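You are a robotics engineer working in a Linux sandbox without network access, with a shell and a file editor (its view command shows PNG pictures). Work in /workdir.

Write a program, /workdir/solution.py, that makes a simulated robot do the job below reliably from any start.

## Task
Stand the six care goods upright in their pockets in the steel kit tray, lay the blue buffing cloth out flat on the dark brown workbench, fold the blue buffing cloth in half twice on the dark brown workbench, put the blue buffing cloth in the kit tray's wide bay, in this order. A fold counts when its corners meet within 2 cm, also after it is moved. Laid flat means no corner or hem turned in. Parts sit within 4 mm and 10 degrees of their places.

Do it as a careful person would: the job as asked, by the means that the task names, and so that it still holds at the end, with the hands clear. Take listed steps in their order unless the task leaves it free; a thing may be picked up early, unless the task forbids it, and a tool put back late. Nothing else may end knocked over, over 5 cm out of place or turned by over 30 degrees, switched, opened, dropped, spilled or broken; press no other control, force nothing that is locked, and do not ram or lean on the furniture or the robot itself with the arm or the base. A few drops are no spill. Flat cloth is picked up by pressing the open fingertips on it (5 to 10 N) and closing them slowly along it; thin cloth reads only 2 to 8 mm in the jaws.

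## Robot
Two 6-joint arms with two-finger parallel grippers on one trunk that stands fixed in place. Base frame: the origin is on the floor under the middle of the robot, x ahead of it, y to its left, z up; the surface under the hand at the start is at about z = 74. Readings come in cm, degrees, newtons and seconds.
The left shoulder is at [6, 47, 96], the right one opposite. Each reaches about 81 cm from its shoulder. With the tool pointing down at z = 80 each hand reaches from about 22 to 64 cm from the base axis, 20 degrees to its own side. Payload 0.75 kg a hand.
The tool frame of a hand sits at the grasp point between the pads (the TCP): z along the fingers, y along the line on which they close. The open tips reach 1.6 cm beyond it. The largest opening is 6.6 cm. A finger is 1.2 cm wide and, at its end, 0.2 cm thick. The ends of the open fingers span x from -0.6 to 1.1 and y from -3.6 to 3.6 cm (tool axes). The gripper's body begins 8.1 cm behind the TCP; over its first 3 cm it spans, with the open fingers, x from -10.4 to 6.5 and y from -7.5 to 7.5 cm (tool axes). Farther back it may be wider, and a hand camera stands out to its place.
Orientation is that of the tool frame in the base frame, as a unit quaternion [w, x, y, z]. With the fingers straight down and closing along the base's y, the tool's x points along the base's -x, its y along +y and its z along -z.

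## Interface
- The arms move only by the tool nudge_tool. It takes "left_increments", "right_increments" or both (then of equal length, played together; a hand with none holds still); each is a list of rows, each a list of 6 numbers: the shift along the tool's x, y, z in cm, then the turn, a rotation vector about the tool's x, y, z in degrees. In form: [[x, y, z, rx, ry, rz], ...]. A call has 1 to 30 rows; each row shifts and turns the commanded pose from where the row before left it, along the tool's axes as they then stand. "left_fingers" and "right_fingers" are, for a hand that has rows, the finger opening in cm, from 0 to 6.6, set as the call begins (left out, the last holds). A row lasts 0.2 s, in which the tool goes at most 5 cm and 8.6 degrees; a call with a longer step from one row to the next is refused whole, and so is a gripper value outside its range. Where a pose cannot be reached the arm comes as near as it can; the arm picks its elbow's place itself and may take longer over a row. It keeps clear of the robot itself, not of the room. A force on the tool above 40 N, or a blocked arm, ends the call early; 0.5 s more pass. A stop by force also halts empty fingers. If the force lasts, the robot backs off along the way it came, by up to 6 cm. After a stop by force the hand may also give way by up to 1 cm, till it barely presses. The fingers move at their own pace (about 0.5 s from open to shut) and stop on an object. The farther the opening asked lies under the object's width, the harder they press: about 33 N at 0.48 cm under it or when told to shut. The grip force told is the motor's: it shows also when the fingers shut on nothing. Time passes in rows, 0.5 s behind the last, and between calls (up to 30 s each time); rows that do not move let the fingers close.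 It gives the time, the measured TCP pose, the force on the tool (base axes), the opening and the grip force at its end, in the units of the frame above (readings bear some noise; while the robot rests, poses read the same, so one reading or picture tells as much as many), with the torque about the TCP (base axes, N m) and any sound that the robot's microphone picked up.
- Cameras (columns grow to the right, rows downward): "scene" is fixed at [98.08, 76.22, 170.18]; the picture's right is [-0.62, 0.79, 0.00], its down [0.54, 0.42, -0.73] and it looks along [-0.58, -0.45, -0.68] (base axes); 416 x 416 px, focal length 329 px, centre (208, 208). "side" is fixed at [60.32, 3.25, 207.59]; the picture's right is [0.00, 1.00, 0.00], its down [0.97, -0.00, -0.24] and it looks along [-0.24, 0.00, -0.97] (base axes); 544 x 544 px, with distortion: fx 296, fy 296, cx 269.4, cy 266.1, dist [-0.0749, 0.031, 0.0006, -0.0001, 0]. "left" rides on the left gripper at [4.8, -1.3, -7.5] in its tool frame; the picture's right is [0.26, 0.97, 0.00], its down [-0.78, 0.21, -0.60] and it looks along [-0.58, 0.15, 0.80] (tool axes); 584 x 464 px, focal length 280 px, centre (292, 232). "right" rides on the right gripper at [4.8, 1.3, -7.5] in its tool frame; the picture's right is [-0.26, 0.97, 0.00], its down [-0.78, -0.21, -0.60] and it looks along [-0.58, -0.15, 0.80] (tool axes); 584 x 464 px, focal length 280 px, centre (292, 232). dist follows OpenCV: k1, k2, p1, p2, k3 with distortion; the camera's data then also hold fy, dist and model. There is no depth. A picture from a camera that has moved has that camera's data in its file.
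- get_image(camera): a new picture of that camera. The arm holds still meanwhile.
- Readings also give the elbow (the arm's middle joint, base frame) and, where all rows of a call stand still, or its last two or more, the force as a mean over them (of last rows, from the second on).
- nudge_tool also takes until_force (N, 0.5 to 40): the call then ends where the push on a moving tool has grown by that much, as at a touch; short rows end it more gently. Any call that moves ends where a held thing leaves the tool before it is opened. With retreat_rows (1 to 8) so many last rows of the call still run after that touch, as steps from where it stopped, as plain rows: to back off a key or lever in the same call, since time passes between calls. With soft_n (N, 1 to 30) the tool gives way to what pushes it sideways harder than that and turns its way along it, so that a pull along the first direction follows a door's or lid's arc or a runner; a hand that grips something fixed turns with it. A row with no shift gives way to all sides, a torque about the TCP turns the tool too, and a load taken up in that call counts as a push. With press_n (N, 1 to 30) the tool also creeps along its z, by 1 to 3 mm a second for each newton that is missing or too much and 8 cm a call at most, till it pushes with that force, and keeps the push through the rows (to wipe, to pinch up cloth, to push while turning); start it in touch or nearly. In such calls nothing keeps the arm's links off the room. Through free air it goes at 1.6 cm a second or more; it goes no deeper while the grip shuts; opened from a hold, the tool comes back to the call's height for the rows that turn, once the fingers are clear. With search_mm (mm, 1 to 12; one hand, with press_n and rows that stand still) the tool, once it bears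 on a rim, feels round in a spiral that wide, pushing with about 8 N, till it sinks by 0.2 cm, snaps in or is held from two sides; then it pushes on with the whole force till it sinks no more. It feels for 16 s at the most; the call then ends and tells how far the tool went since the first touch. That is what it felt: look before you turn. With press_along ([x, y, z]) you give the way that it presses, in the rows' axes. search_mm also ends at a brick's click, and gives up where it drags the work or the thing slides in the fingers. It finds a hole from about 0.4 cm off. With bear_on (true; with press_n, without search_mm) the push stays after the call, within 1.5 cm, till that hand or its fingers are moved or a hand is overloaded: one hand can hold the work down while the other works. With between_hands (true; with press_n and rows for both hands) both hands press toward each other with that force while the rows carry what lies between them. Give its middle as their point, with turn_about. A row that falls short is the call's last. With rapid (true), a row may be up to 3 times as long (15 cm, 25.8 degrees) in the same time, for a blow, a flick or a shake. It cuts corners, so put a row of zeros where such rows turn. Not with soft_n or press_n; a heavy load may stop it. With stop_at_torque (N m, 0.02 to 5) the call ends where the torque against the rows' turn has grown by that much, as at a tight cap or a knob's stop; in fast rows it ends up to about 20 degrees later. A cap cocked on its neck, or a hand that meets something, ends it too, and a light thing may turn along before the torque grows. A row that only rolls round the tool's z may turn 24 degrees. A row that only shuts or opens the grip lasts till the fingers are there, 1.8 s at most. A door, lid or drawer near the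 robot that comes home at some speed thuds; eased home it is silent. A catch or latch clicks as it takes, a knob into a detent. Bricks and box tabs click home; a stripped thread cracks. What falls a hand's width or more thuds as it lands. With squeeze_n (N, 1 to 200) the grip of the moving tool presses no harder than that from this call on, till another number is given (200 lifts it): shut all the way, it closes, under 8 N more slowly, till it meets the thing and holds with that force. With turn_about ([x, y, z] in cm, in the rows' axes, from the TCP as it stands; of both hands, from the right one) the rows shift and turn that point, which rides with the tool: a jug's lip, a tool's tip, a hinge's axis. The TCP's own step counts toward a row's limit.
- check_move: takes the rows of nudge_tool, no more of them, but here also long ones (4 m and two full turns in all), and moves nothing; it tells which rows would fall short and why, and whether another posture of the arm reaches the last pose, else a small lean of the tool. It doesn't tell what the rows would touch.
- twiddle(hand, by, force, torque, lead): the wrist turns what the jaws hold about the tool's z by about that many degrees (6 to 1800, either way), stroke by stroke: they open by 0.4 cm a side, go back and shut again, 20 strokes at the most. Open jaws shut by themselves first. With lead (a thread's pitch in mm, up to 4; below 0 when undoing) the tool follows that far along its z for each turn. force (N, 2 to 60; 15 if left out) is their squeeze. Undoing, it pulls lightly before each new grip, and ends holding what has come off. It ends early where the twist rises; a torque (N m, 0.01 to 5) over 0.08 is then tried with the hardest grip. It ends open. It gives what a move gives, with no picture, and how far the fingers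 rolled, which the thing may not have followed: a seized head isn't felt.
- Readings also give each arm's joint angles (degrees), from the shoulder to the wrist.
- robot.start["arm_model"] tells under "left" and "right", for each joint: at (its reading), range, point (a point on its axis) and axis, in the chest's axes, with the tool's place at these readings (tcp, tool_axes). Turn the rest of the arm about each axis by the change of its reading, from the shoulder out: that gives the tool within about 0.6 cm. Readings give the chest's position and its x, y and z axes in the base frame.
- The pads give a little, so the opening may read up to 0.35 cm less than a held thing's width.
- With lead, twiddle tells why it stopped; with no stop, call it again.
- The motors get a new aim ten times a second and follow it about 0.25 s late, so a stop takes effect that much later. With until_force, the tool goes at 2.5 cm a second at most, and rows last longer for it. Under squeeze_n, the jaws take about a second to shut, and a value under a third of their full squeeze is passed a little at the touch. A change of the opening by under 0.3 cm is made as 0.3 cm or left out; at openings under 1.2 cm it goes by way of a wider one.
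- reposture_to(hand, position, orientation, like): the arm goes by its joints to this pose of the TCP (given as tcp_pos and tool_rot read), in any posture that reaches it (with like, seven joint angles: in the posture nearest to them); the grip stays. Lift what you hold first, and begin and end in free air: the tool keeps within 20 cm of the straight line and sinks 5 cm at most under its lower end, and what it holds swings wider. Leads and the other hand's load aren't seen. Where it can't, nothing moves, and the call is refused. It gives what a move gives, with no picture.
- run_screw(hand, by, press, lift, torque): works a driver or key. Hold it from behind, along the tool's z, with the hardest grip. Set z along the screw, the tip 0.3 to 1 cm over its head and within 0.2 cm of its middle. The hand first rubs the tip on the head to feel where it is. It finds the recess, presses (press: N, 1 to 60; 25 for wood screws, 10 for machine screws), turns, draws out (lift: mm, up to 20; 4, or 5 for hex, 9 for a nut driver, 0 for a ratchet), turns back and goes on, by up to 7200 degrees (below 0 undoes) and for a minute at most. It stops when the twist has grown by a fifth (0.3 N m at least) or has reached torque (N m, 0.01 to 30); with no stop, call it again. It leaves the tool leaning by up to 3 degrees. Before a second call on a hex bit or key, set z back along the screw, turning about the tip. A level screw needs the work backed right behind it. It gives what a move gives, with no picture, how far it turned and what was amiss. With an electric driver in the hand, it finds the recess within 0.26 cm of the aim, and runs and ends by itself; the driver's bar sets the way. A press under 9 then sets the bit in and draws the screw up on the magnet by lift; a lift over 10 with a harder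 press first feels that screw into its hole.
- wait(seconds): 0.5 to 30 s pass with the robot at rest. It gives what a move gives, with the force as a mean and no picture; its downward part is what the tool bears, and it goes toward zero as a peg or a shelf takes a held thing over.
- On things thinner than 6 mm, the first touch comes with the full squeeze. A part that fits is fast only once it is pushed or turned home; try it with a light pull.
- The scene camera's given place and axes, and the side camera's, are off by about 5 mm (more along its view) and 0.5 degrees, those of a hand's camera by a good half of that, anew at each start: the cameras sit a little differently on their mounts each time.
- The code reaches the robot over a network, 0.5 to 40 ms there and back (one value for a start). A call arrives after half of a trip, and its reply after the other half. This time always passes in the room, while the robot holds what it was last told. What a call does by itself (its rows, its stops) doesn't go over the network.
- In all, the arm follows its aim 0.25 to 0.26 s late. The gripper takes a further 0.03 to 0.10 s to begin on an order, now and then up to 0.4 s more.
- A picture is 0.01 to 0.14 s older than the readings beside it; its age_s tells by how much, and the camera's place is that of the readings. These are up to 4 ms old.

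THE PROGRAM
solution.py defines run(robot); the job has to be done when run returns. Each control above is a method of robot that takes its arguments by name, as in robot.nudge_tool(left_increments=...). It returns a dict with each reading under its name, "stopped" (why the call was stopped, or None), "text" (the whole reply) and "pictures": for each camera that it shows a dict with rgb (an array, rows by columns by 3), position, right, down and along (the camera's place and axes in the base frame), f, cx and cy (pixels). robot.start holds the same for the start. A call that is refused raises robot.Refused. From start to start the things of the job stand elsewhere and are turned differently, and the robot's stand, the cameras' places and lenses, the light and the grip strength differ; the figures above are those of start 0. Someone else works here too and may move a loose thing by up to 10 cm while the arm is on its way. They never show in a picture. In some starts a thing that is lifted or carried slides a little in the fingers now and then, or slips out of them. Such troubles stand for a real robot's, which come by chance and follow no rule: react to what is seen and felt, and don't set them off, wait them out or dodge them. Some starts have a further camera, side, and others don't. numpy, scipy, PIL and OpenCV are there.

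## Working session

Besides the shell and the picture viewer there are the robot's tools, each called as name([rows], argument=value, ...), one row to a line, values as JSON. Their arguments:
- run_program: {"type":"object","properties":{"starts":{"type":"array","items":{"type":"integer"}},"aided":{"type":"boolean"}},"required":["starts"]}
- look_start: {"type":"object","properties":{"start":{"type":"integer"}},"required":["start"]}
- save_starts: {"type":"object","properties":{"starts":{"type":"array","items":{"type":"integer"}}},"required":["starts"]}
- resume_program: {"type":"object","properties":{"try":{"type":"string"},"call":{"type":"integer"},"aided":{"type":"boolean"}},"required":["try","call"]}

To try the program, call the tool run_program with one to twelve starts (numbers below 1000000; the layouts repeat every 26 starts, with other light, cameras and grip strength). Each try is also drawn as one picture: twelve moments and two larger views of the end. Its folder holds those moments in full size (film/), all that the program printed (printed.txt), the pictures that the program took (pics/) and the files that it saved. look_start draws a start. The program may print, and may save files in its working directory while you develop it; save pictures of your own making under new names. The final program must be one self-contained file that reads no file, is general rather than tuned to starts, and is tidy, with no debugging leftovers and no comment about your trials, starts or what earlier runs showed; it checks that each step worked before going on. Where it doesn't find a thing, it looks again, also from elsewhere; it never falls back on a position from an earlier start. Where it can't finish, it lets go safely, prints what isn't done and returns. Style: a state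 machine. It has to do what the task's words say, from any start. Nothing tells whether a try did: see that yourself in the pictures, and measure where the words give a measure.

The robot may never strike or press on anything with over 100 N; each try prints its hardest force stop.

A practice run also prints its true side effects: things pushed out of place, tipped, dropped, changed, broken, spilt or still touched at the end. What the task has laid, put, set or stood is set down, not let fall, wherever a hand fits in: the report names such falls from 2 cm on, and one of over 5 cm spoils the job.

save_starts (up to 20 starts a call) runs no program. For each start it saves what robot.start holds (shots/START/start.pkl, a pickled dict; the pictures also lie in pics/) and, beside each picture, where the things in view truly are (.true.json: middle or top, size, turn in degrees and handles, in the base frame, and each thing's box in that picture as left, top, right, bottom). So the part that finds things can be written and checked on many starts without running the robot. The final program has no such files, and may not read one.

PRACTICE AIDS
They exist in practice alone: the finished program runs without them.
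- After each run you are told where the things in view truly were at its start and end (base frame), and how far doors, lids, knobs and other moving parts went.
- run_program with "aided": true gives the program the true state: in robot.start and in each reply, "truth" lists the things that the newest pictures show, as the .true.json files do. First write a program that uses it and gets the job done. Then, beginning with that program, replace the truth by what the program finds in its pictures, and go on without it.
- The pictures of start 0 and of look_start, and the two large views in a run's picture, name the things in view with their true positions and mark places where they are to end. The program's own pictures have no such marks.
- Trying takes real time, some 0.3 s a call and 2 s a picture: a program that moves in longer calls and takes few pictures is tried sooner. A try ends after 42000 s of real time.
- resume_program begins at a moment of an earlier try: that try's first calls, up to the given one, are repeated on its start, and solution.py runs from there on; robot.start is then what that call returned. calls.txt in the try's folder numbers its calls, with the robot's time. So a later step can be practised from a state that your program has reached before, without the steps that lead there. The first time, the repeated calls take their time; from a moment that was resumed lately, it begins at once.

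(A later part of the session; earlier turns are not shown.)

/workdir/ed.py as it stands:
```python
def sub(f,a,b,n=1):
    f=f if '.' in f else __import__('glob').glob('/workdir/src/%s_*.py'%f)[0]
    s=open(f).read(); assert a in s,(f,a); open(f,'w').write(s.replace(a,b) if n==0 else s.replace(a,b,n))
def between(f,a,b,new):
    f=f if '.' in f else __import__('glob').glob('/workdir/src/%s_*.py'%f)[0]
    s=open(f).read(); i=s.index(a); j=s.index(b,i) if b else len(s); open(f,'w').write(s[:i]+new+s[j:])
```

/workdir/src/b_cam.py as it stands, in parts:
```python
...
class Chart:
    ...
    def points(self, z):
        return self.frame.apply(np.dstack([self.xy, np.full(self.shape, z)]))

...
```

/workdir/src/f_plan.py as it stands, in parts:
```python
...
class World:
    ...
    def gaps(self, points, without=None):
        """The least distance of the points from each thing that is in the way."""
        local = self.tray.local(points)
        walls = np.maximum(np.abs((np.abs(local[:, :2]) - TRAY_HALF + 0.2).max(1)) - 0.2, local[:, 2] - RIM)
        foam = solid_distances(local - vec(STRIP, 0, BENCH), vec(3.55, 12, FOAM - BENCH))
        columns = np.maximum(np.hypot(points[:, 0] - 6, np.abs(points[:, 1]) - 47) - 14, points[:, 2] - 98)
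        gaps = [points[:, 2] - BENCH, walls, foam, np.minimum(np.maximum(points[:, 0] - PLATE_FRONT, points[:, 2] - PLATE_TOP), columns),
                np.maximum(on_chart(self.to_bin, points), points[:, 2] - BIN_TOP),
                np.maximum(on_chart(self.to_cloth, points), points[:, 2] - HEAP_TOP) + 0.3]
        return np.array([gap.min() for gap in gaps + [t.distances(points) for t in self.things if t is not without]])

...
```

```bash
cd /workdir && cat src/i_lay.py
```

```text
# ---------------------------------------------------------------- where and how to lay the cloth

def slant(arm, points, ahead=None):
    """Roughly the sine of the lean with which a hand reaches points on the bench, leaning outward or along `ahead`."""
    reach = points[..., :2] - arm.shoulder[:2]
    distance = np.linalg.norm(reach, axis=-1)
    along = distance if ahead is None else np.abs((reach * ahead[..., :2]).sum(-1))
    spare = 55.0 ** 2 - distance ** 2 + along ** 2
    return np.maximum(along - np.sqrt(np.abs(spare)) * np.sign(spare), 0) / 21.6


class Berths:
    """The places and headings at which a shape might be laid on the bench, each with its cost.

    In a berth's frame y runs along the shape, to the left, and the hands lay it along x, moving the `way` given by a sign."""

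    def __init__(self, world, depth, length, hang, yaw=0.0):
        grid = np.meshgrid(np.arange(28, 62, 1.5), np.arange(-40, 36, 1.5), yaw + np.arange(-36, 37, 6.0), (1, -1), (7.5, 4.0))
        self.x, self.y, self.yaw, self.way, self.drag = (values.ravel() for values in grid)
        self.world, self.depth, self.hang = world, depth, hang
        self.ahead = np.column_stack([np.cos(np.radians(self.yaw)), np.sin(np.radians(self.yaw))])
        self.left = self.ahead[:, ::-1] * (-1, 1)
        self.end = self.way * (depth / 2 - 1.6)
        self.start = self.end - self.way * (hang + self.drag)
        self.cost = ((self.yaw - yaw) / 40) ** 2 + (7.5 - self.drag) / 3
        across = np.linspace(-length / 2, length / 2, 9)
        room = np.min([on_chart(world.room, self.at(x, y)) for x in np.linspace(-depth / 2, depth / 2, 5) for y in across], 0)
        self.cost += 0.4 * over(4.0, room) ** 2 + 1e3 * (room < 0.8)
        self.keep_clear([self.start - 2 * self.way], across, 2.0)
        for place in world.cramped:
            self.cost += 2 * np.exp(-(np.hypot(self.x - place[0], self.y - place[1]) / 4) ** 2)

    def at(self, x, y):
        return np.column_stack([self.x, self.y]) + self.ahead * np.reshape(x, (-1, 1)) + self.left * np.reshape(y, (-1, 1))

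    def keep_clear(self, xs, ys, margin):
        """Charge for points that come near to what stands on the bench."""
        gap = np.min([on_chart(self.world.to_any, self.at(x, y)) for x in xs for y in ys], 0)
        self.cost += 0.5 * over(margin + 1.5, gap) ** 2 + 1e3 * (gap < margin - 1.5)

    def mind_bin(self, x, y):
        """Charge for a hand at a point whose body may come near to the bin."""
        self.cost += 0.25 * over(12.5, on_chart(self.world.to_bin, self.at(x, y))) ** 2

    def reach(self, arm, x, y, weight, ahead=None):
        """The cost of a hand's coming to a point."""
        points = self.at(x, y)
        sine = slant(arm, points, ahead)
        near = over(25.5, points[:, 0]) + over(26, np.linalg.norm(points - arm.shoulder[:2], axis=1))
        return weight * sine ** 2 + 100 * over(sine, 0.72) + near * min(weight, 4) / 4

    def carried_by(self, arms, span, weight):
        for arm in arms:
            y = arm.sign * span / 2
            self.cost += self.reach(arm, self.start, y, 1.0) + self.reach(arm, self.end, y, weight)
            self.mind_bin(self.end, y)

    def best(self, cost=0.0, count=14):
        """The cheapest berths that differ from each other."""
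        cost = self.cost + cost
        for _ in range(count):
            i = cost.argmin()
            if cost[i] > 200:
                return
            frame = Pose(vec(self.x[i], self.y[i], BENCH), about_z(self.yaw[i]))
            yield Lay(frame, self.way[i], self.start[i], self.end[i], self.hang, cost[i])
            near = np.hypot(self.x - self.x[i], self.y - self.y[i]) + np.abs(self.yaw - self.yaw[i]) / 4 < 2.9
            cost = np.where(near & (self.way == self.way[i]), np.inf, cost)


class Lay(collections.namedtuple("Lay", "frame way start end hang cost")):
    """The hanging cloth is lowered along a slope, so that its lower edge lands first and trails."""

    SHARES = (0.1, 0.25, 0.5, 0.75, 0.9, 1.0)

    def station(self, carry, x, height, span):
        spin = wrap(heading(self.frame.R[:, 1] if len(carry.arms) > 1 else self.way * self.frame.R[:, 0]) - heading(carry.line))
        return vec(*self.frame.apply((x, 0, height)), spin, span)

    def lifting(self, carry, span):
        start = self.station(carry, self.start, self.hang + 3.5, span)
        between = carry.station + (start - carry.station) * vec(0.25, 0.25, 0.7, 0.25, 0.0)
        return [carry.station + vec(0, 0, 4, 0, 0), between, start]

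    def lowering(self, carry, span):
        return [self.station(carry, self.start + share * (self.end - self.start), 1.2 + (self.hang - 1.2) * (1 - share ** 1.3), span)
                for share in self.SHARES]

    def ironing(self, carry, span):
        """For each hand, the pinch with which it lands, sweeping its corner out, and the one at which its parted fingers end."""
        strokes, ahead = [], self.way * self.frame.R[:, 0]
        station = self.lowering(carry, span)[-2]
        for held, tip in zip(carry.pinches, carry.tips(station)):
            outward, onward = (unit(tip - station[:3]), 2.3 * ahead) if len(carry.arms) > 1 else (ahead, 0)
            landed = Pinch(held.world, held.arm, tip - SWEEP * outward + onward, held.yaw + station[3])
            strokes.append((landed, landed.shifted(SWEEP * outward + landed.sideways(outward) * SPREAD / 2 + 2.2 * ahead)))
        return strokes


def pinches_near(world, sheet, arm, place, hem):
    """The best few pinches near a place on the outline that have both fingertips on the cloth, with their costs.

    Fingers that close along the `hem` leave the least of it to turn over, and along the weave they hold best."""
    centres = place + box_points(*[np.arange(-8, 8, 0.25)] * 2, (0,))
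    distances, found = np.linalg.norm(centres - place, axis=1), {90: [], -90: []}
    for askew in np.arange(-90, 90, 22.5):
        closing = about_z(askew) @ hem
        inside = np.min([on_chart(sheet.depth, centres + side * closing) for side in (-SPREAD / 2 - 0.7, 0, SPREAD / 2 + 0.7)], 0)
        far = distances + 100 * (inside < 1.1)
        awkward = far.min() / 2 + abs(askew) / 60 + 2.2 * sheet.across_weave(place, closing)
        for facing in found:
            pinch = Pinch(world, arm, centres[far.argmin()], heading(closing) + facing)
            found[facing].append((pinch.cost + awkward, pinch))
    cost = lambda entry: entry[0]
    return sorted([entry for own in found.values() for entry in sorted(own, key=cost)[:2] if cost(entry) < 50], key=cost)


def pinch_pairs(options, count=8):
    """The best pairs of pinches, from two lists with costs, at which the arms keep clear of each other."""
    pairs = sorted(itertools.product(*options), key=lambda pair: pair[0][0] + pair[1][0])
    apart = lambda a, b: min(arms_apart({a.arm: first, b.arm: second}) for first, second in
                             ((a.joints, b.joints), (a.lookout_joints, b.joints), (a.joints, b.lookout_joints)))
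    return itertools.islice(((a, b) for (_, a), (_, b) in pairs if apart(a, b) > 2.5), count)


def continuous(pinches):
    """Whether a hand can slide from each of the pinches on to the next."""
    return all(pinch.joints is not None for pinch in pinches) and np.abs(np.diff([pinch.joints for pinch in pinches], axis=0)).max() < 8


def folding_pinches(world, arm, middle, frame):
    """The pinches, with their costs, that a hand can make at the middle of the flat cloth's short hem."""
    pinches = [Pinch(world, arm, middle - 2 * arm.sign * frame.R[:, 1], heading(frame.R[:, 0]) + facing, 25.0) for facing in (-90, 90)]
    return [(pinch.cost, pinch) for pinch in pinches if np.isfinite(pinch.cost)]


def long_hems(sheet, shunned):
    """Pairs of the outline's tips that may end a long hem that lies on top, with how doubtful each is, the likeliest first."""
    found = []
    for a, b in itertools.combinations(sheet.tips(), 2):
        flaws = [tip.flaw + min(min(angle_between(leg, unit(other.place - tip.place)) for leg in tip.legs) / 30, 1)
                 for tip, other in ((a, b), (b, a))]
        shortfall = LENGTH - norm(a.place - b.place)
        doubt = 0.6 * sum(flaws) + min(flaws) + max((shortfall / 4.5) ** 2, -shortfall) + 6 * (1 - sheet.alignment(a.place, b.place))
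        repeated = shunned is not None and norm((a.place + b.place) / 2 - shunned) < 8
        found.append((doubt + 3 * repeated, a.place, b.place))
    return sorted(found, key=lambda entry: entry[0])


def far_ends(sheet):
    """The two points of the outline that are the farthest apart."""
    distances = spatial.distance.cdist(sheet.outline, sheet.outline)
    return [sheet.outline[i] for i in np.unravel_index(distances.argmax(), distances.shape)]


Spreading = collections.namedtuple("Spreading", "ends carry lay least most")


def plan_spreading(world, arms, sheet, ends, is_hem, turn_over=False):
    """How to take the cloth at two ends, stretch it and lay it down again, or None.

    Held by a diagonal, its other two corners then show. Held by a long hem it lies flat, if it keeps the same face up;
    if it is turned over, the held hem stays folded back."""
    left, right = arms
    berths = Berths(world, WIDTH, LENGTH, 26.0) if is_hem else Berths(world, 23.5, 47.0, 22.0)
    berths.carried_by(arms, 31.5 if is_hem else 39.0, 3.0)
    if is_hem:
        berths.cost += sum(berths.reach(arm, 0, arm.sign * 17.4, 6.0, berths.left) for arm in arms)
        berths.mind_bin(0, -17.4)
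    else:
        berths.cost += np.min([berths.reach(arm, -berths.way * 9.5, arm.sign * 5, 4.0) for arm in arms], 0)
    foldable = lambda lay: not is_hem or all(folding_pinches(world, arm, lay.frame.apply((0, arm.sign * y, 0)), lay.frame)
                                             for arm in arms for y in (LENGTH / 2 - 1, LENGTH / 2 + 1))
    for ends in sorted((ends, ends[::-1]), key=lambda pair: sum(norm(end - arm.shoulder) ** 2 for end, arm in zip(pair, arms))):
        hem = unit(ends[0] - ends[1])
        leading = np.sign((ends[0] - sheet.outline.mean(0)) @ np.cross(hem, UP)) * (-1 if turn_over else 1)
        for pinches in pinch_pairs([pinches_near(world, sheet, arm, end, hem) for arm, end in zip(arms, ends)]):
            carry = Carry(pinches)
            least, most = (carry.station[4] - 5.0, LENGTH - 5.5) if is_hem else (max(carry.station[4] - 5.0, 24.0), 43.0)
            lays = berths.best(1e3 * (berths.way != leading), 40) if is_hem else berths.best(7.0 * (berths.way < 0), 16)
            for lay in itertools.islice(filter(foldable, lays), 12):
                if all(pinch.joints is not None for stroke in lay.ironing(carry, most - 3) for pinch in stroke if is_hem) \
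                        and all(carry.passable(world, lay.lifting(carry, least) + lay.lowering(carry, span)) for span in (least, most)):
                    return Spreading(ends, carry, lay, least, most)
    return None


class Drawing:
    """Plans how one hand draws the cloth out long across the bench."""

    def __init__(self, world, arms):
        self.world, self.arms = world, arms
        self.berths = berths = Berths(world, 40.0, 22.0, 35.0, 90.0)
        berths.cost += sum(berths.reach(arm, 19 * arm.sign, 0, 4.0) for arm in arms)
        berths.mind_bin(-19, 0)

    def lay_for(self, carry):
        berths, arm = self.berths, carry.arms[0]
        cost = berths.reach(arm, berths.start, 0, 1.0) + berths.reach(arm, berths.end, 0, 6.0, berths.left)
        spin = wrap(berths.yaw + 90 * (berths.way - 1) - heading(carry.line))
        return next((lay for lay in berths.best(cost + np.abs(spin) / 120, 8)
                     if carry.passable(self.world, high_lifting(carry, lay) + lay.lowering(carry, 0))), None)

    def hold_for(self, sheet, places):
        """The first of the places near which a hand can take the cloth, and the carry that does; or None."""
        for place in places:
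            near = sheet.outline[np.linalg.norm(sheet.outline - place, axis=1) < 10]
            inward = unit((near - place).sum(0) + sheet.outline.mean(0) - place + vec(0.01, 0, 0))
            for arm in sorted(self.arms, key=lambda arm: norm(place - arm.shoulder)):
                for _, pinch in pinches_near(self.world, sheet, arm, place, inward)[:3]:
                    carry = Carry([pinch], pinch.point + 20 * inward)
                    if self.lay_for(carry):
                        return place, carry
        return None


def high_lifting(carry, lay):
    """Stations that lift the cloth straight up before they take it anywhere."""
    start = lay.station(carry, lay.start, lay.hang + 3, 0)
    return [carry.station + vec(0, 0, lay.hang + 6, 0, 0), start + vec(0, 0, 5, 0, 0), start]


def plan_sweeping(world, arms, sheet, corner, inward, missing):
    """How a hand strokes outward over a turned corner while the other pins the cloth in line behind it: their pinches, or None."""
    (arm, other), ear = arms, corner + missing / 2 * inward
    for askew, far in itertools.product((0, 15, -15, 30, -30), (24, 30)):
        way = about_z(askew) @ inward
        points, place = ear + np.linspace(missing + 3, -missing / 2 - 3, 10)[:, None] * way, ear + far * way
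        strokes = [[Pinch(world, arm, point, heading(ear - arm.shoulder) + facing) for point in points] for facing in (0, 50, -50, 100, -100)]
        pins = [Pinch(world, other, place, heading(place - other.shoulder) + facing) for facing in (0, 50, -50)]
        for stroke, pin in itertools.product(filter(continuous, strokes), pins):
            if on_chart(sheet.depth, place) > 3 and np.isfinite(pin.cost) and arms_apart({arm: stroke[0].joints, other: pin.joints}) > 3:
                return stroke, pin
    return None


def face_grips(world, arms, corner, inward, side, sizes, askews):
    """The face grips at a corner that the first of the arms has reach and room for, each with its joints when it is in."""
    arm = arms[0]
    for askew, stroker, facing in itertools.product(askews, arms, (90 * arm.sign, -90 * arm.sign)):
        grip = FaceGrip(world, arm, stroker, corner, inward, side, *sizes, facing, askew)
        joints = grip.joints_when_in()
        if joints is not None:
            yield grip, joints


def folding_over(grip, corner):
    """The poses that roll a strip's gripped end over and draw it onto the corner at the other end, and those that leave it.

    The hand stays so low that the cloth to either side of it stands up instead of flopping over."""
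    along = unit(corner - grip.corner)
    side = unit(grip.side - along * (grip.side @ along))
    half = norm(corner - grip.corner) / 2
    crease, run = corner - grip.inset * side - half * along, half - grip.depth + V.get("over", 0.2)
    stations = ((-0.9, 3.6, 38), (-0.76, 5.2, 5), (-0.46, 5.5, -25), (0, 5.0, -22), (0.44, 4.7, -22), (0.82, 3.7, -22), (0.97, 2.6, -27), (1, 1.2, -40))
    beyond = crease + (run + 3.3) * along
    return ([grip.pose(crease + share * run * along + height * UP, roll) for share, height, roll in stations],
            [grip.pose(beyond + 2.8 * UP, -28), grip.pose(beyond + 10 * UP, -10)])


def plan_second_fold(world, arm, corners, side):
    """The grip with which the right hand folds a strip from one open corner onto the other, or None."""
    for grip, joints in face_grips(world, [arm], corners[0], unit(corners[1] - corners[0]), side, (7.6, V.get("depth2", 1.7), V.get("span2", 3.3)), (0, 10, -10)):
        if passage(world, joints, [[pose] for pose in itertools.chain([grip.shut()], *folding_over(grip, corners[1]))]):
            return grip
    return None


def plan_first_fold(world, arms, sheet):
    """How to take the flat cloth by the middles of its short hems and lay it down as a strip, or None."""
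    left, right = arms
    frame = sheet.rectangle()[0]
    middles = [(sheet.corner(1, arm.sign)[0] + sheet.corner(-1, arm.sign)[0]) / 2 for arm in arms]
    options = [folding_pinches(world, arm, middle, frame) for arm, middle in zip(arms, middles)]
    berths = Berths(world, WIDTH / 2, LENGTH, 14.5)
    berths.carried_by(arms, LENGTH - 4, 6.0)
    end, hem = LENGTH / 2, -berths.way * WIDTH / 4
    wrist = lambda arm, x, y: np.linalg.norm(berths.at(x, y) - arm.shoulder[:2], axis=1)
    berths.cost += 0.15 * over(wrist(right, 0, end + 8.5), 55.5) ** 2 + 0.15 * over(wrist(right, 0, -end - 17), 53) ** 2
    berths.cost += 0.05 * over(wrist(left, hem * 0.3, end + 13), 52) ** 2 + berths.reach(left, hem * 0.3, end - 1.4, 3.0, berths.left)
    berths.cost += 1.5 * (berths.way < 0) + 3 * (berths.drag < 7)
    for sign, offset in ((1, 0.3 * hem), (-1, 0 * hem)):
        berths.keep_clear([offset + x for x in (-6.5, 2, 10.4)], (sign * (end + 10), sign * (end + 15.5)), 1.5)
    for plan_on, pinches in itertools.product((plan_stowing_cloth, plan_dragging), pinch_pairs(options, 2)):
        carry = Carry(pinches)
        for lay in berths.best(count=20):
            side = -lay.way * lay.frame.R[:, 0]
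            corners = [lay.frame.apply((0, y, 0)) + side * WIDTH / 4 for y in (-end, end)]
            span = carry.station[4]
            if carry.passable(world, lay.lifting(carry, span) + lay.lowering(carry, span)) \
                    and plan_second_fold(world, right, corners, side) \
                    and plan_on(world, arms, corners[1], -lay.frame.R[:, 1], side):
                return middles, carry, lay
    return None


Stowing = collections.namedtuple("Stowing", "spin carrying laying leaving")


def stowing(grip, way, roll):
    """The poses that carry the folded cloth to the tray's bay, lay it in and leave it.

    The far end lands first and trails. At the last the hand swerves, so that the loose corners trail too and cannot tuck under."""
    tray = grip.world.tray
    spin = wrap(heading(way * tray.R[:, 1]) - heading(grip.inward))
    inward, side = about_z(spin) @ grip.inward, about_z(spin) @ grip.side
    hem = tray.apply((BAY, 0, FLOOR)) - 8.7 * inward + (7.3 - grip.inset) * side
    at = lambda behind, aside, height, lean=roll: grip.pose(hem + (grip.depth + behind) * inward + aside * side + height * UP, lean, spin)
    stations = ((21, -3.6, 21), (19, -3.0, 18.7), (15, -1.6, 15.5), (11, -0.2, 12), (6.5, 1.4, 8.3), (3, 2.1, 5), (1.2, 1.5, 3.2), (0.3, 0.6, 2), (0, 0, 1.3))
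    high = grip.hem + 30 * UP + 8 * grip.way
    across = flat(at(*stations[0]).apply(FINGERTIP) - high)
    carrying = [grip.pose(grip.hem + 6 * UP + 4 * grip.way, 45), grip.pose(grip.hem + 15 * UP + 7 * grip.way, 35)]
    carrying += [grip.pose(high + share * across, 35, share * spin) for share in np.linspace(0, 1, 7)]
    return Stowing(spin, carrying, [at(*station) for station in stations], [at(-1.5, 0, 3), at(-2.6, 0, 5.5, 0.8 * roll), at(-2.6, 0, 12, 0.3 * roll)])


def plan_stowing_cloth(world, arms, corner, inward, side, inset=5.5):
    """The left hand's grip on the folded cloth and how it takes it to the bay, or None."""
    for grip, joints in face_grips(world, arms, corner, inward, side, (inset, V.get('depth4', 2.1), 2.6), (0, 12)):
        for roll, way in itertools.product((35, 27, 19), sorted((1, -1), key=lambda way: -way * world.tray.R[:, 1] @ inward)):
            plan = stowing(grip, way, roll)
            if passage(world, joints, [[pose] for pose in [grip.shut()] + plan.carrying + plan.laying + plan.leaving], 0.1, 1.4):
                P('  way', way, 'roll', roll)
                return grip, plan
    return None


def plan_dragging(world, arms, corner, inward, side):
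    """How a hand, bearing on the folded cloth's middle, slides it to where it can be taken: the pinches on the way, or None."""
    arm_of = lambda along, across: along * QUARTER[1] / 2 * inward + across * QUARTER[0] / 2 * side
    middle, (left, right) = corner + arm_of(1, -1), arms
    berths = Berths(world, *QUARTER, 0.0)
    turns = wrap(berths.yaw - 90 - heading(inward))
    wrist = np.linalg.norm(berths.at(0, QUARTER[1] / 2 + 14) - left.shoulder[:2], axis=1)
    berths.keep_clear((-9, 0, 9), QUARTER[1] / 2 + vec(10, 15.5), 2.0)
    cost = 0.1 * over(wrist, 50) ** 2 + 0.1 * over(30, wrist) ** 2 + berths.reach(right, 0, -3, 6.0) + 1e3 * (berths.way < 0)
    for lay in berths.best(cost + np.hypot(berths.x - middle[0], berths.y - middle[1]) / 10 + np.abs(turns) / 60, 20):
        shift, spin = lay.frame.p - middle, wrap(heading(-lay.frame.R[:, 1]) - heading(inward))
        shares = np.linspace(0, 1, int(max(norm(shift), abs(spin) / 6)) + 3)
        swept = [middle + share * shift + about_z(share * spin) @ arm_of(*signs) for share in shares for signs in itertools.product((-1, 0, 1), repeat=2)]
        room = on_chart(world.room, np.array(swept))
        if room.min() >= min(room[:9].min(), 1.0) - 0.4 \
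                and plan_stowing_cloth(world, arms, lay.frame.p + about_z(spin) @ (corner - middle), about_z(spin) @ inward, about_z(spin) @ side):
            for arm, yaw in itertools.product((right, left), heading(inward) + vec(0, 180, 90, -90)):
                pinches = [Pinch(world, arm, middle + share * shift, yaw + share * spin) for share in shares]
                if continuous(pinches) and np.isfinite(pinches[0].cost):
                    return pinches
    return None
```

```bash
cd /workdir && cat src/k_cloth.py
```

```text
CLOTH_STEPS = ["lay the cloth out flat", "fold it in half", "fold it in half again", "put it in the wide bay"]


class ClothJob(Machine):
    """Goes through the cloth's steps, looking at it after each. `done` counts those that hold; a spoilt one sets it back."""

    def __init__(self, job):
        super().__init__()
        self.job, self.body, self.world = job, job.body, job.world
        self.left, self.right = self.arms = job.body.arms
        self.hands = Hands(job.body, job.calibration)
        self.lookouts, self.sheet, self.done, self.holds, self.last_held = [], None, 0, [None], None
        self.expected = CLOTH_POINTS[::8, ::8][self.world.to_cloth[::8, ::8] < 2]
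        self.open_side = self.open_end = np.zeros(3)
        self.missed, self.swept = False, {}

    # looking

    def find_lookouts(self):
        """Joints at which either hand looks down on the bench from high above, each with the view that it would have."""
        for arm in self.arms:
            for x, y, yaw, lean in itertools.product(range(26, 60, 8), range(-25, 66, 10), (0, -90), (0, 18)):
                q = arm.joints_for(Pose((x, y * arm.sign, 106), pointing_down(yaw * arm.sign, lean)), np.zeros(6))
                if q is not None:
                    self.lookouts.append((arm, q, self.hands.outlook(arm, q)))

    def survey(self, wanted):
        """Look from above until the wanted points and the cloth's whole outline are charted. Returns the views."""
        sheet, views = Sheet(self.world), []
        for _ in range(12):
            groups = [wanted] if sheet.outline is None else [wanted, sheet.outline[::8], sheet.unseen()[::4]]
            points = np.vstack(groups)
            lacking = lambda shown: over(1, shown / 0.013)
            before = lacking(on_chart(sheet.sharpness, points))
            gains = [over(before, lacking(sharpness(view, points))).sum() * (1 - norm(arm.tool.p - view.pose.p) / 200)
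                     for arm, _, view in self.lookouts]
            if max(gains) < (0.5 if len(sheet.unseen()) else 2 + 0.02 * len(wanted)):
                break
            arm, q, _ = self.lookouts[int(np.argmax(gains))]
            self.body.park(self.body.other(arm))
            self.body.rise(arm)
            self.body.travel(arm, q, fingers=OPEN)
            views.append(self.body.look(arm))
            sheet.add(views[-1])
        self.sheet = sheet
        return views

    def chart_bench(self):
        """Find the cloth, and where the bench has room for it."""
        if not self.lookouts:
            self.find_lookouts()
        self.job.locate_tray()
        wanted = box_points(np.arange(20, 74, 2.5), np.arange(-58, max(self.world.tray.p[1], 20) + 15 * self.attempts["search"], 2.5), (BENCH,))
        views = self.survey(wanted)
        if self.sheet.outline is None:
            if not self.attempt("search", 3):
                return None
            return self.chart_bench
        self.world.chart_rim(views)
        self.world.chart_room(views, self.sheet.mask > 0)
        return self.decide

    def inspect(self):
        self.survey(self.expected)
        return self.chart_bench if self.sheet.outline is None else self.decide

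    def close_up(self, view, height):
        """The cloth as a single view shows it."""
        sheet = Sheet(self.world, [view], height)
        if sheet.outline is None:
            raise Trouble("the cloth does not lie where it was seen")
        return sheet

    def lies_as(self, size, limits, corner=None):
        """Whether the cloth fills a rectangle of that size, within limits on how it strays."""
        strays = self.sheet.strays(size, corner or self.sheet.corner)
        P('  shape', self.sheet.rectangle()[1], np.round(strays, 2))
        return (strays < limits).all()

    def decide(self):
        """Go on from the last step whose result the bench shows."""
        self.expected = CLOTH_POINTS[::8, ::8][self.sheet.depth[::8, ::8] > -1]
        CLOTH('decide')
        SHOW(self)
        if self.done == 2 and self.lies_as(vec(WIDTH / 2, LENGTH), (1.5, 1.5, 2.8)) and self.creased_evenly():
            return self.fold_again
        if self.done == 3 and self.lies_as(vec(WIDTH / 2, LENGTH / 2), (1.8, 2.0, 2.5)):
            return self.stow
        self.done = 0
        if self.lies_as(vec(WIDTH, LENGTH), (1.4, 5.2, 1.3), self.sheet.hems_meet):
            return self.groom
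        if self.open_end.any():
            return self.pull
        return self.turn_over if self.holds[-2:] == ["again"] * 2 and self.sheet.area > 0.88 * LENGTH * WIDTH else self.spread

    def creased_evenly(self):
        """Whether the strip's crease lies on the cloth's middle line at both ends, so that its layers are equally wide."""
        frame = self.sheet.rectangle()[0]
        far = np.sign(frame.R[:, 0] @ self.open_side)
        return all([self.sheet.creased_on_line(self.sheet.corner(-far, left)[0], far * frame.R[:, 0], -left * frame.R[:, 1]) for left in (-1, 1)])

    def expect(self, lay, depth, length):
        self.expected = lay.frame.apply(box_points(*[np.arange(-size / 2, size / 2, 2.0) for size in (depth, length)], (0,)))

    def make_room(self, state):
        """The hands cannot go on where the cloth lies: begin again with `state`, and shun that place."""
        P('TROUBLE cramped', self.sheet.rectangle()[0].p)
        self.world.cramped.append(self.sheet.rectangle()[0].p)
        self.done = 0
        return state

    # laying it flat

    def take(self, carry, marks, radius, aside=0.0):
        """Pinch the cloth with each hand in turn, after a close look at it round a mark. Returns the carry as it is held."""
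        pinches, self.swept = {}, {}
        order = sorted(zip(carry.pinches, marks), key=lambda pair: norm(pair[0].arm.tool.p - pair[0].point))
        self.body.park(self.body.other(order[0][0].arm))
        for pinch, mark in order:
            shift = self.hands.sight(self.sheet, pinch, mark, radius) + aside
            pinches[pinch.arm] = self.hands.pinch(pinch.shifted(shift), (carry.middle if carry.behind is None else carry.behind) - pinch.point)
        return Carry([pinches[arm] for arm in carry.arms], carry.behind)

    def spread(self):
        """Take the cloth by a long hem if one shows, else by its far ends, and lay it out.

        The same hold would leave the same flaws, so it changes from round to round."""
        if not self.attempt("spread", 120):
            return None
        world, sheet = self.world, self.sheet
        share, last = sheet.area / (LENGTH * WIDTH), self.holds[-1]
        doubtful = 6.5 if share > 0.62 else {"ends": 6.5, "hem": 3}.get(last, 5) if share > 0.36 else 0
        doubtful *= self.holds[-5:] != ["hem"] * 5
        hems = [entry for entry in long_hems(sheet, None if last in ("corner", "ends") else self.last_held)
                if entry[0] < doubtful + 4 * (share > 0.85)][:3]
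        P('SPREAD area %.2f' % share, [(round(d, 1), a[:2].round(), b[:2].round()) for d, a, b in hems[:3]])
        drawn_out = last == "corner" or last != "ends" and norm(np.subtract(*far_ends(sheet))) > 42
        if not hems and not drawn_out:
            return self.pull
        plan = next(filter(None, (plan_spreading(world, self.arms, sheet, ends, True) for _, *ends in hems)), None)
        hold = "ends" if plan is None else "again" if share > 0.88 else "hem"
        if hems and plan is None:
            self.make_room(None)
        plan = plan or plan_spreading(world, self.arms, sheet, far_ends(sheet), False)
        return self.make_room(self.pull) if plan is None else self.lay_out(plan, hold)

    def turn_over(self):
        """Lay the cloth with its other face up. What curls downward tucks under at each landing; turned up, it opens."""
        if not self.attempt("spread", 120):
            return None
        plans = (plan_spreading(self.world, self.arms, self.sheet, ends, True, True) for doubt, *ends in long_hems(self.sheet, None)[:3] if doubt < 9)
        plan = next(filter(None, plans), None)
        return self.spread if plan is None else self.lay_out(plan, "over")

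    def lay_out(self, plan, hold):
        """Take the cloth in both hands, stretch it and lay it down trailing."""
        hands, lay = self.hands, plan.lay
        P(' plan', plan.ends[0][:2], plan.ends[1][:2], [(p.point[:2], round(p.yaw), p.lean) for p in plan.carry.pinches], 'lay', lay.frame.p[:2], round(heading(lay.frame.R[:, 0])), lay.way, 'hang', lay.hang, 'cost %.1f' % lay.cost, hold)
        carry = self.take(plan.carry, plan.ends, 6.0)
        self.open_side = np.zeros(3)
        self.expect(lay, lay.hang + 2, plan.most + 3)
        hands.carry(carry, lay.lifting(carry, plan.least))
        span = hands.stretch(carry, 1.2 if plan.most - plan.least < 10 else 2.2, plan.most)
        hands.carry(carry, [carry.station + vec(0, 0, 0, 0, span - carry.station[4])])
        self.body.wait(1.0)
        self.holds.append(hold)
        self.last_held = lay.frame.apply((lay.end, 0, 0))
        *lowering, landing = lay.lowering(carry, span)
        if hold == "over":
            hands.carry(carry, lowering + [landing + vec(0, 0, 0.8, 0, 0)], 2.0)
        else:
            hands.carry(carry, lowering, 2.0)
            hands.iron(lay.ironing(carry, span))
        hands.let_go(carry, 4.5)
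        return self.inspect

    def pull(self):
        """Take the cloth by a corner, to draw it out."""
        if not self.attempt("pull", 50):
            return None
        sheet = self.sheet
        middle = sheet.outline.mean(0)
        places = sorted(sheet.true_corners(), key=lambda place: (middle - place) @ (self.open_side + self.open_end))
        self.open_side = self.open_end = np.zeros(3)
        found = Drawing(self.world, self.arms).hold_for(sheet, places + far_ends(sheet) + [middle])
        if found is None:
            raise Trouble("neither hand reaches the cloth")
        place, carry = found
        P('PULL', place[:2], carry.arms[0].side, round(carry.pinches[0].yaw))
        return self.draw_out(self.take(carry, [place], 6.0))

    def draw_out(self, carry):
        """Lay the cloth that hangs from one hand out long on the open bench."""
        hands, lay = self.hands, Drawing(self.world, self.arms).lay_for(carry)
        if lay is None:
            raise Trouble("there is no room to draw the cloth out")
        self.expect(lay, 48, 24)
        hands.carry(carry, high_lifting(carry, lay))
        self.holds.append("corner")
        hands.carry(carry, lay.lowering(carry, 0)[:-1], 2.0)
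        hands.iron(lay.ironing(carry, 0))
        hands.let_go(carry, 4.5)
        return self.inspect

    def groom(self):
        """Look closely at each corner, and sweep out those that are turned in. One that stays so is tucked under."""
        frame, worst = self.sheet.rectangle()[0], 0.0
        for arm, far in itertools.product(sorted(self.arms, key=lambda arm: norm(arm.tool.p - frame.p)), (1, -1)):
            corner, ways = self.sheet.hems_meet(far, arm.sign)[0], -(frame.R[:, :2] * (far, arm.sign)).T
            view, shift = self.hands.glance(self.sheet, arm, corner, ways[0], -ways[1])
            corner, missing = self.close_up(view, 0.15).turned_in(corner + shift, ways)
            P('  corner', arm.side, far, 'missing %.2f' % missing); LOG[-1].update(tag='set', at=corner + 3 * unit(ways.sum(0)), note='%.1f' % missing)
            worst = max(worst, missing)
            if 0.85 < missing < self.swept.get((arm, far), np.inf) - 0.4:
                self.swept[arm, far] = missing
                plan = plan_sweeping(self.world, (arm, self.body.other(arm)), self.sheet, corner, unit(ways.sum(0)), missing)
                if plan:
                    return self.sweep(*plan)
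        if worst > 1.15:
            return self.turn_over
        CLOTH('groomed')
        self.done, self.holds = 1, [None]
        return self.fold_once

    def sweep(self, stroke, pin):
        P('SWEEP', stroke[0].point[:2], stroke[-1].point[:2], stroke[0].lean, 'pin', pin.point[:2], pin.lean)
        self.hands.set_down_on(stroke[0], 0.6)
        self.hands.set_down_on(pin, SPREAD)
        self.hands.slide([pin], None, 9)
        self.hands.stroke(stroke, 2.5)
        self.hands.stroke([pin], 4)
        return self.inspect

    # folding it and putting it away

    def fold_once(self):
        """Lift the cloth by the middles of its short hems, so that its halves hang together, and lay it down as a strip.

        The half that ends beneath also makes the crease's loop, so it gets a little more of the width."""
        if not self.attempt("first fold", 25):
            return None
        plan = plan_first_fold(self.world, self.arms, self.sheet)
        if plan is None:
            return self.make_room(self.spread)
        middles, carry, lay = plan
        P('FOLD1', [(p.point[:2], round(p.yaw), p.lean) for p in carry.pinches], 'lay', lay.frame.p[:2], round(heading(lay.frame.R[:, 0])), lay.way, 'cost %.1f' % lay.cost)
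        carry = self.take(carry, middles, 17.0, -V.get('aside', 0.85) * lay.way * self.sheet.rectangle()[0].R[:, 0])
        span = carry.station[4]
        self.expect(lay, WIDTH / 2 + 3, LENGTH + 3)
        self.hands.carry(carry, lay.lifting(carry, span))
        self.body.wait(1.0)
        self.hands.carry(carry, lay.lowering(carry, span), 2.0)
        self.hands.let_go(carry, 3.0)
        self.done = 2
        self.last_held = lay.frame.apply((lay.end, 0, 0))
        self.open_side = -lay.way * lay.frame.R[:, 0]
        return self.inspect

    def fold_again(self):
        """Take the strip's right end by its faces and turn it over onto the left end."""
        if not self.attempt("second fold", 40):
            return None
        body, sheet, arm = self.body, self.sheet, self.right
        frame = sheet.rectangle()[0]
        far = np.sign(frame.R[:, 0] @ self.open_side)
        side, corners = far * frame.R[:, 0], [sheet.corner(far, left)[0] for left in (-1, 1)]
        grip = plan_second_fold(self.world, arm, corners, side)
        if grip is None:
            return self.make_room(self.spread)
        P('FOLD2', corners[0][:2], corners[1][:2], grip.facing, grip.askew, grip.stroke.lean)
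        target = corners[1], -grip.inward, side
        view, shift = self.hands.glance(sheet, arm, *target)
        LOG[-1]['tag'] = 'before'
        layers = Sheet(self.world, [view], 0.35).layer_corners(*target)
        grip = self.hands.take_by_faces(sheet, grip, 0.12)
        self.done, self.open_end = 0, grip.inward
        self.hands.lay_down(arm, *folding_over(grip, corners[1] + shift))
        self.expected = self.expected[(self.expected - frame.p) @ grip.inward > -2]
        layers += Sheet(self.world, [self.hands.look_from(arm, view.q)], 0.6).layer_corners(*target)
        LOG[-1]['tag'] = 'after'
        P('FOLD2 gap %.1f' % spatial.distance.pdist(layers).max(), 'over %.1f' % ((layers[3] - layers[1]) @ grip.inward))
        CLOTH('free', grip)
        if spatial.distance.pdist(layers).max() < V.get('gap2', 9):
            self.done = 3
        return self.inspect

    def open_corner(self):
        """The folded cloth's open corner, the direction from its open end inward, and that toward its open side."""
        frame = self.sheet.rectangle()[0]
        far, left = np.sign(frame.R[:, 0] @ self.open_side), np.sign(frame.R[:, 1] @ self.open_end)
        return self.sheet.corner(far, left)[0], -left * frame.R[:, 1], far * frame.R[:, 0]

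    def stow(self):
        """Take the folded cloth by its faces near its open corner and lay it in the bay."""
        if not self.attempt("stow", 60):
            return None
        body, hands, arm = self.body, self.hands, self.left
        self.job.locate_tray()
        found = plan_stowing_cloth(self.world, self.arms, *self.open_corner(), (5.9, 5.5, 5.1)[self.attempts["stow"] % 3])
        if found is None or self.attempts["stow"] % 4 == 0 and self.missed:
            self.missed = False
            return self.drag
        grip, plan = found
        P('STOW', grip.corner[:2], grip.facing, grip.askew, grip.stroker.side, grip.stroke.lean, 'chi', np.cross(grip.side, grip.inward)[2])
        self.missed = True
        grip = hands.take_by_faces(self.sheet, grip, 0.335)
        self.missed, self.done = False, 0
        body.move(arm, plan.carrying, 2.5, free=False)
        body.wait(1.0)
        P('  opening', arm.opening)
        CLOTH('hang')
        hands.lay_down(arm, plan.laying, plan.leaving)
        CLOTH('down')
        self.open_side, self.open_end = (about_z(plan.spin) @ way for way in (self.open_side, self.open_end))
        return self.check_bay

    def drag(self):
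        """Slide the folded cloth over the bench to where the hands have room to take it."""
        pinches = plan_dragging(self.world, self.arms, *self.open_corner())
        if pinches is None:
            return self.make_room(self.pull)
        first, last = pinches[0], pinches[-1]
        P('DRAG', first.arm.side, first.point[:2], last.point[:2], round(last.yaw - first.yaw))
        self.body.park(self.body.other(first.arm))
        self.hands.set_down_on(first, OPEN)
        self.hands.stroke(pinches, 4)
        spin = about_z(last.yaw - first.yaw)
        self.open_side, self.open_end = spin @ self.open_side, spin @ self.open_end
        self.expected = last.point + (self.expected - first.point) @ spin.T
        return self.inspect

    def check_bay(self):
        """The job is done if the cloth lies within the bay with its corners together."""
        self.job.locate_tray()
        tray = self.world.tray
        points = tray.apply(box_points(BAY + np.linspace(-10, 10, 7), np.linspace(-12, 12, 7), (FLOOR,)))
        self.expected = points
        self.sheet = Sheet(self.world, [self.hands.look_from(self.left, self.hands.overlook(self.left, points, 87))], 1.2)
        LOG[-1]['tag'] = 'bay'
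        CLOTH('FINAL')
        if self.sheet.outline is None:
            return self.inspect
        beyond = np.abs(tray.local(self.sheet.outline)[:, :2] - (BAY, 0)) - (BAY - STRIP_EDGE, TRAY_HALF[1])
        layers = self.sheet.layer_corners(*self.open_corner())
        P('BAY beyond', beyond.max(0), 'gap %.1f' % norm(np.subtract(*layers)))
        EXTRA(self, self.open_corner()[0] + UP)
        if beyond.max() < 0.8 and self.lies_as(vec(WIDTH / 2, LENGTH / 2), (2.0, 2.0, 2.5)) and norm(np.subtract(*layers)) < 1.8 and not OPT.get('again'):
            self.done = 4
            return None
        return self.inspect

    # when a step fails

    def recover(self, state):
        if self.attempt("trouble", 60):
            return self.back_off
        return None if state == self.hands.put_back else self.hands.put_back

    def back_off(self):
        """Lay down what the hands still hold, and look again."""
        body, hands = self.body, self.hands
        holders = [arm for arm in self.arms if hands.holding(arm)]
        pinch = hands.pinches.pop(holders[0], None) if len(holders) == 1 else None
        if pinch and pinch.arm.tool.p[2] > BENCH + 12:
            free = body.other(pinch.arm)
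            with contextlib.suppress(Slip):
                body.set_fingers([free], OPEN)
            body.park(free)
            carry = Carry([pinch], pinch.point - vec(0, 20 * pinch.arm.sign, 0))
            carry.station[2] = BENCH + 38
            return self.draw_out(carry)
        hands.put_back()
        return self.inspect

    def undone(self):
        return CLOTH_STEPS[self.done:]


def run(robot):
    goods = Job(robot)
    goods.run(goods.wake)
    cloth_undone = CLOTH_STEPS
    if goods.calibrated(goods.right):
        cloth = ClothJob(goods)
        cloth.run(cloth.chart_bench)
        cloth_undone = cloth.undone()
        goods.run(goods.survey)
    goods.run(goods.withdraw)
    undone = goods.undone() + cloth_undone
    print("Not done: %s." % "; ".join(undone) if undone else "The job is done.")
```

```bash
cd /workdir && python3 - <<'E'
from ed import *
sub('f','np.abs(points[:, 1]) - 47) - 14,','np.abs(points[:, 1]) - 47) - 10,')
E
sed -n '214,275p' runs/180_start39/out.txt | cut -c1-190; tail -22 runs/180_start39/out.txt | cut -c1-190
```

```text
[517 560s] PLAN brush right lean 0 askew 0 width 1.6 pocket None [51.67 -8.9  76.5 ] -> [36.  5. 74.] cost 0.6
[520 569s]   close look 0.93 [ 0.11  0.09 -0.02  0.02 -0.01 -0.96] [0.93]
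[526 573s]   standoff 1.00 0.91
[528 575s]   at grasp 0.92 0.99 [-0.   -0.05 -0.22  0.69  0.45  0.  ] tool miss [ 0.13 -0.25 -0.24  0.45  0.25 -0.31]
[531 577s]   gripped 1.47 33.3 [ 0.05 -0.05  0.54 -0.05  0.14 -0.33]
[533 578s]   held 0.88 0.99 [-0.02 -0.03 -0.57  0.04  0.94  0.14] 1.47
[535 582s]   held 0.89 0.99 [-0.    0.01  0.13  0.11  0.01 -0.08] 1.47
[537 584s]   set down [35.96  4.95 73.99] [-3.4 -4.7  5.3]
[541 589s] PLAN brush left lean 0 askew 0 width 1.6 pocket 0 [35.96  4.95 76.5 ] -> [43.  37.9 74.4] cost 7.0
[545 602s]   close look 0.89 [-0.35  0.09 -0.01 -0.03 -0.05 -0.11] [0.89]
[548 604s]   standoff 1.00 0.88
[550 605s]   at grasp 0.81 0.70 [ 0.24 -0.08 -0.58  0.65 -0.54  0.14] tool miss [ 0.33  0.06 -0.36  1.12 -0.24  0.38]
[554 609s]   gripped 1.5 32.8 [-0.02  0.17  0.16  0.25  0.12 -0.19]
[556 610s]   held 0.83 0.93 [ 0.34  0.09 -0.75 -1.58  1.05 -0.55] 1.5
[558 616s]   held 0.81 0.95 [-0.05  0.12  0.26 -0.74 -1.62 -0.28] 1.47
[558 616s]   tray share 1.00 1 29 [0. 0. 0.] [ 0.08  0.06 -0.01 -0.07 -0.08  0.05]
[561 618s]   held 0.79 0.90 [-0.   -0.06 -0.    0.38 -0.04  0.36] 1.47
[561 618s]   tray share 0.83 7 20 [0. 0. 0.] [ 0.08  0.03 -0.04 -0.12 -0.07  0.08]
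[561 618s]   ABOVE 10 [15.06  5.97  0.  ] [ 0.15 -0.    0.45 -0.24 -0.43  0.52] doubt 0.02
[562 620s]   DIP [ 0.25 -0.06 -0.04 -0.01 -0.43 -0.06] [-1.1  0.1 11.4]
[564 624s]   held 0.89 0.96 [ -0.34   0.07  -0.14  -0.91 -11.72   0.08] 1.47
[564 624s]   UPRIGHT [  0.45   0.16  -0.34   1.25 -12.2   -0.62] [-1.4  1.   8.1]
[566 625s]   held 0.92 0.96 [ 0.   -0.02 -0.01  0.13 -0.05  0.12] 1.47
[566 625s]   tray share 0.96 1 28 [0. 0. 0.] [-0.   -0.01 -0.01 -0.06 -0.04  0.11]
[569 627s]   held 0.83 0.98 [ 0.   -0.07  0.01  0.61  0.07  0.38] 1.47
[569 627s]   tray share 0.90 1 29 [0. 0. 0.] [ 0.01 -0.03  0.06  0.04 -0.01  0.03]
[569 627s]   ABOVE 10 [15.06  5.97  0.  ] [ 0.16 -0.02  0.31 -0.39 -0.06  0.03] doubt 0.02
[570 629s]   DIP [ 0.22 -0.08 -0.13  0.02  0.18  0.01] [ 0.7 -0.1 13.7]
[572 633s]   held 0.89 0.92 [ -0.38   0.09  -0.05  -0.13 -12.91  -1.15] 1.47
[572 633s]   UPRIGHT [  0.38   0.1   -0.09   0.5  -12.86  -1.61] [-2.2  1.5  7.8]
[574 635s]   held 0.90 0.78 [ 0.06  0.02  0.04  0.09  0.9  -0.45] 1.47
[574 635s]   tray share 0.94 1 34 [0. 0. 0.] [-0.02  0.01  0.01 -0.04  0.03  0.06]
[577 637s]   held 0.88 0.89 [-0.07 -0.08 -0.01  0.58 -0.89  0.78] 1.47
[577 637s]   tray share 1.00 1 18 [0. 0. 0.] [ 0.05 -0.05 -0.   -0.02 -0.03 -0.07]
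[577 637s]   ABOVE 10 [15.06  5.97  0.  ] [ 0.49  0.05  0.39 -0.55 -1.24  0.41] doubt 0.05
[578 639s]   DIP [ 0.41 -0.02 -0.04  0.35 -0.25  0.21] [ 0.  -1.6  9.4]
[580 642s]   held 0.78 0.78 [ 0.11  0.08  0.08 -0.08 -0.47 -1.36] 1.47
[580 642s]   UPRIGHT [ 0.02  0.17 -0.32  1.36 -0.69 -1.53] [-1.2 -0.3  9.2]
[581 644s]   HOME 0.64 [ 0.41 -0.32  0.69] [-0.1  2.2 11.6]
[590 653s]   tray share 0.98 1 120 [0. 0. 0.] [-0.19  0.11 -0.14 -0.33 -0.17 -0.12]
[590 653s]   TRUE [([43.0, 38.2, 77.8], 87.0, 22)] [33.02 28.48  0.  ]
[590 653s]   seated 0 0.69 0.97 [-0.09 -0.09  0.36 -0.99  1.24  0.45]
[592 654s]   tray share 0.98 1 116 [0. 0. 0.] [-0.09  0.02 -0.16 -0.3  -0.21 -0.03]
[600 665s]   seated 0 0.39 0.00 [ 0.01 -0.    0.19 -0.32  0.45 -0.53]
[600 665s]   seated 1 0.93 0.97 [-0.15  0.11  0.27 -0.98  0.52 -0.81]
[600 665s]   seated 2 0.90 1.00 [-0.06  0.11 -0.15 -0.39 -0.11 -0.09]
[600 665s]   seated 3 0.93 1.00 [-0.22  0.    0.2  -0.02  2.56  0.16]
[600 665s]   seated 4 0.94 1.00 [-0.25  0.05  0.24 -0.45  2.6   0.51]
[600 665s]   seated 5 0.28 0.00 [0. 0. 0. 0. 0. 0.]
[600 665s] brush 0 0.0 [43.12 37.82 76.9 ] -92 True
[600 665s] block 1 0.0 [38.9  37.94 76.7 ] -92 True
[600 665s] jar 2 0.0 [29.25 38.22 76.4 ] -92 True
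[600 665s] bar 3 0.0 [34.63 39.98 77.5 ] -92 True
[600 665s] bar 4 0.0 [34.52 36.16 77.5 ] -92 True
[600 665s] bottle None 0.9 [56.6  34.81 78.4 ] 11 True
[602 670s]   tray share 0.99 1 119 [0. 0. 0.] [ 0.02 -0.   -0.13 -0.27 -0.12 -0.02]
[610 681s]   seated 0 0.31 0.00 [0. 0. 0. 0. 0. 0.]
[610 681s]   seated 1 0.94 0.94 [-0.11  0.1   0.22 -0.86  0.36 -0.7 ]
[610 681s]   seated 2 0.90 1.00 [-0.03  0.09 -0.18 -0.47 -0.35  0.08]
[610 681s]   seated 3 0.93 1.00 [-0.17 -0.02  0.12 -0.44  2.39  0.39]
[610 681s]   seated 4 0.95 1.00 [-0.25  0.08  0.24 -0.14  2.51  0.02]
[610 681s]   seated 5 0.26 0.89 [-0.09 -0.18 -0.17  0.43 -0.37  0.  ]
[1399 2058s]   span 26.8 lag 0.85
[1402 2066s]   iron [True, True]
[1418 2090s] TRUE decide open 0.89 top 77.3 [[21.9, 1.4, 0.3], [48.6, 11.9, 1.0], [58.1, -24.7, 0.2], [34.3, -31.2, 0.1]] gaps [24.7 28.7 34.9 37.8 44.6 45.4] level 45.4
[1418 2090s]   views 4
[1418 2090s]   shape [29.93 37.53] [2.79 0.85 0.82]
[1418 2090s] VERDICT turn_over
[1418 2090s] TIME
[1421 2097s]   tray share 0.99 1 114 [0. 0. 0.] [-0.01 -0.   -0.12 -0.36 -0.23  0.22]
[1429 2108s]   seated 0 0.34 0.00 [0. 0. 0. 0. 0. 0.]
[1429 2108s]   seated 1 0.94 0.97 [-0.22  0.1   0.27 -1.27  0.64 -0.55]
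[1429 2108s]   seated 2 0.90 1.00 [-0.12  0.12 -0.16 -0.44 -0.13 -0.04]
[1429 2108s]   seated 3 0.93 1.00 [-0.2   0.03  0.14 -0.07  2.14  0.42]
[1429 2108s]   seated 4 0.94 1.00 [-0.27  0.12  0.18  0.01  2.56  0.54]
[1429 2108s]   seated 5 0.29 0.88 [-0.06 -0.2  -0.19  0.47 -0.56 -0.01]
[1429 2108s] brush 0 0.0 [43.13 37.81 76.9 ] -92 True
[1429 2108s] block 1 0.0 [38.9  37.94 76.7 ] -92 True
[1429 2108s] jar 2 0.0 [29.26 38.23 76.4 ] -92 True
[1429 2108s] bar 3 0.0 [34.64 39.98 77.5 ] -92 True
[1429 2108s] bar 4 0.0 [34.53 36.16 77.5 ] -92 True
[1429 2108s] bottle None 0.9 [56.44 34.88 78.4 ] 8 True
[1430 2115s] END 0 ['stand the bottle in its pocket'] {'spread': 21, 'pull': 3, 'trouble': 2, 'first fold': 1}
[1430 2115s] real 3627.247003555298
```

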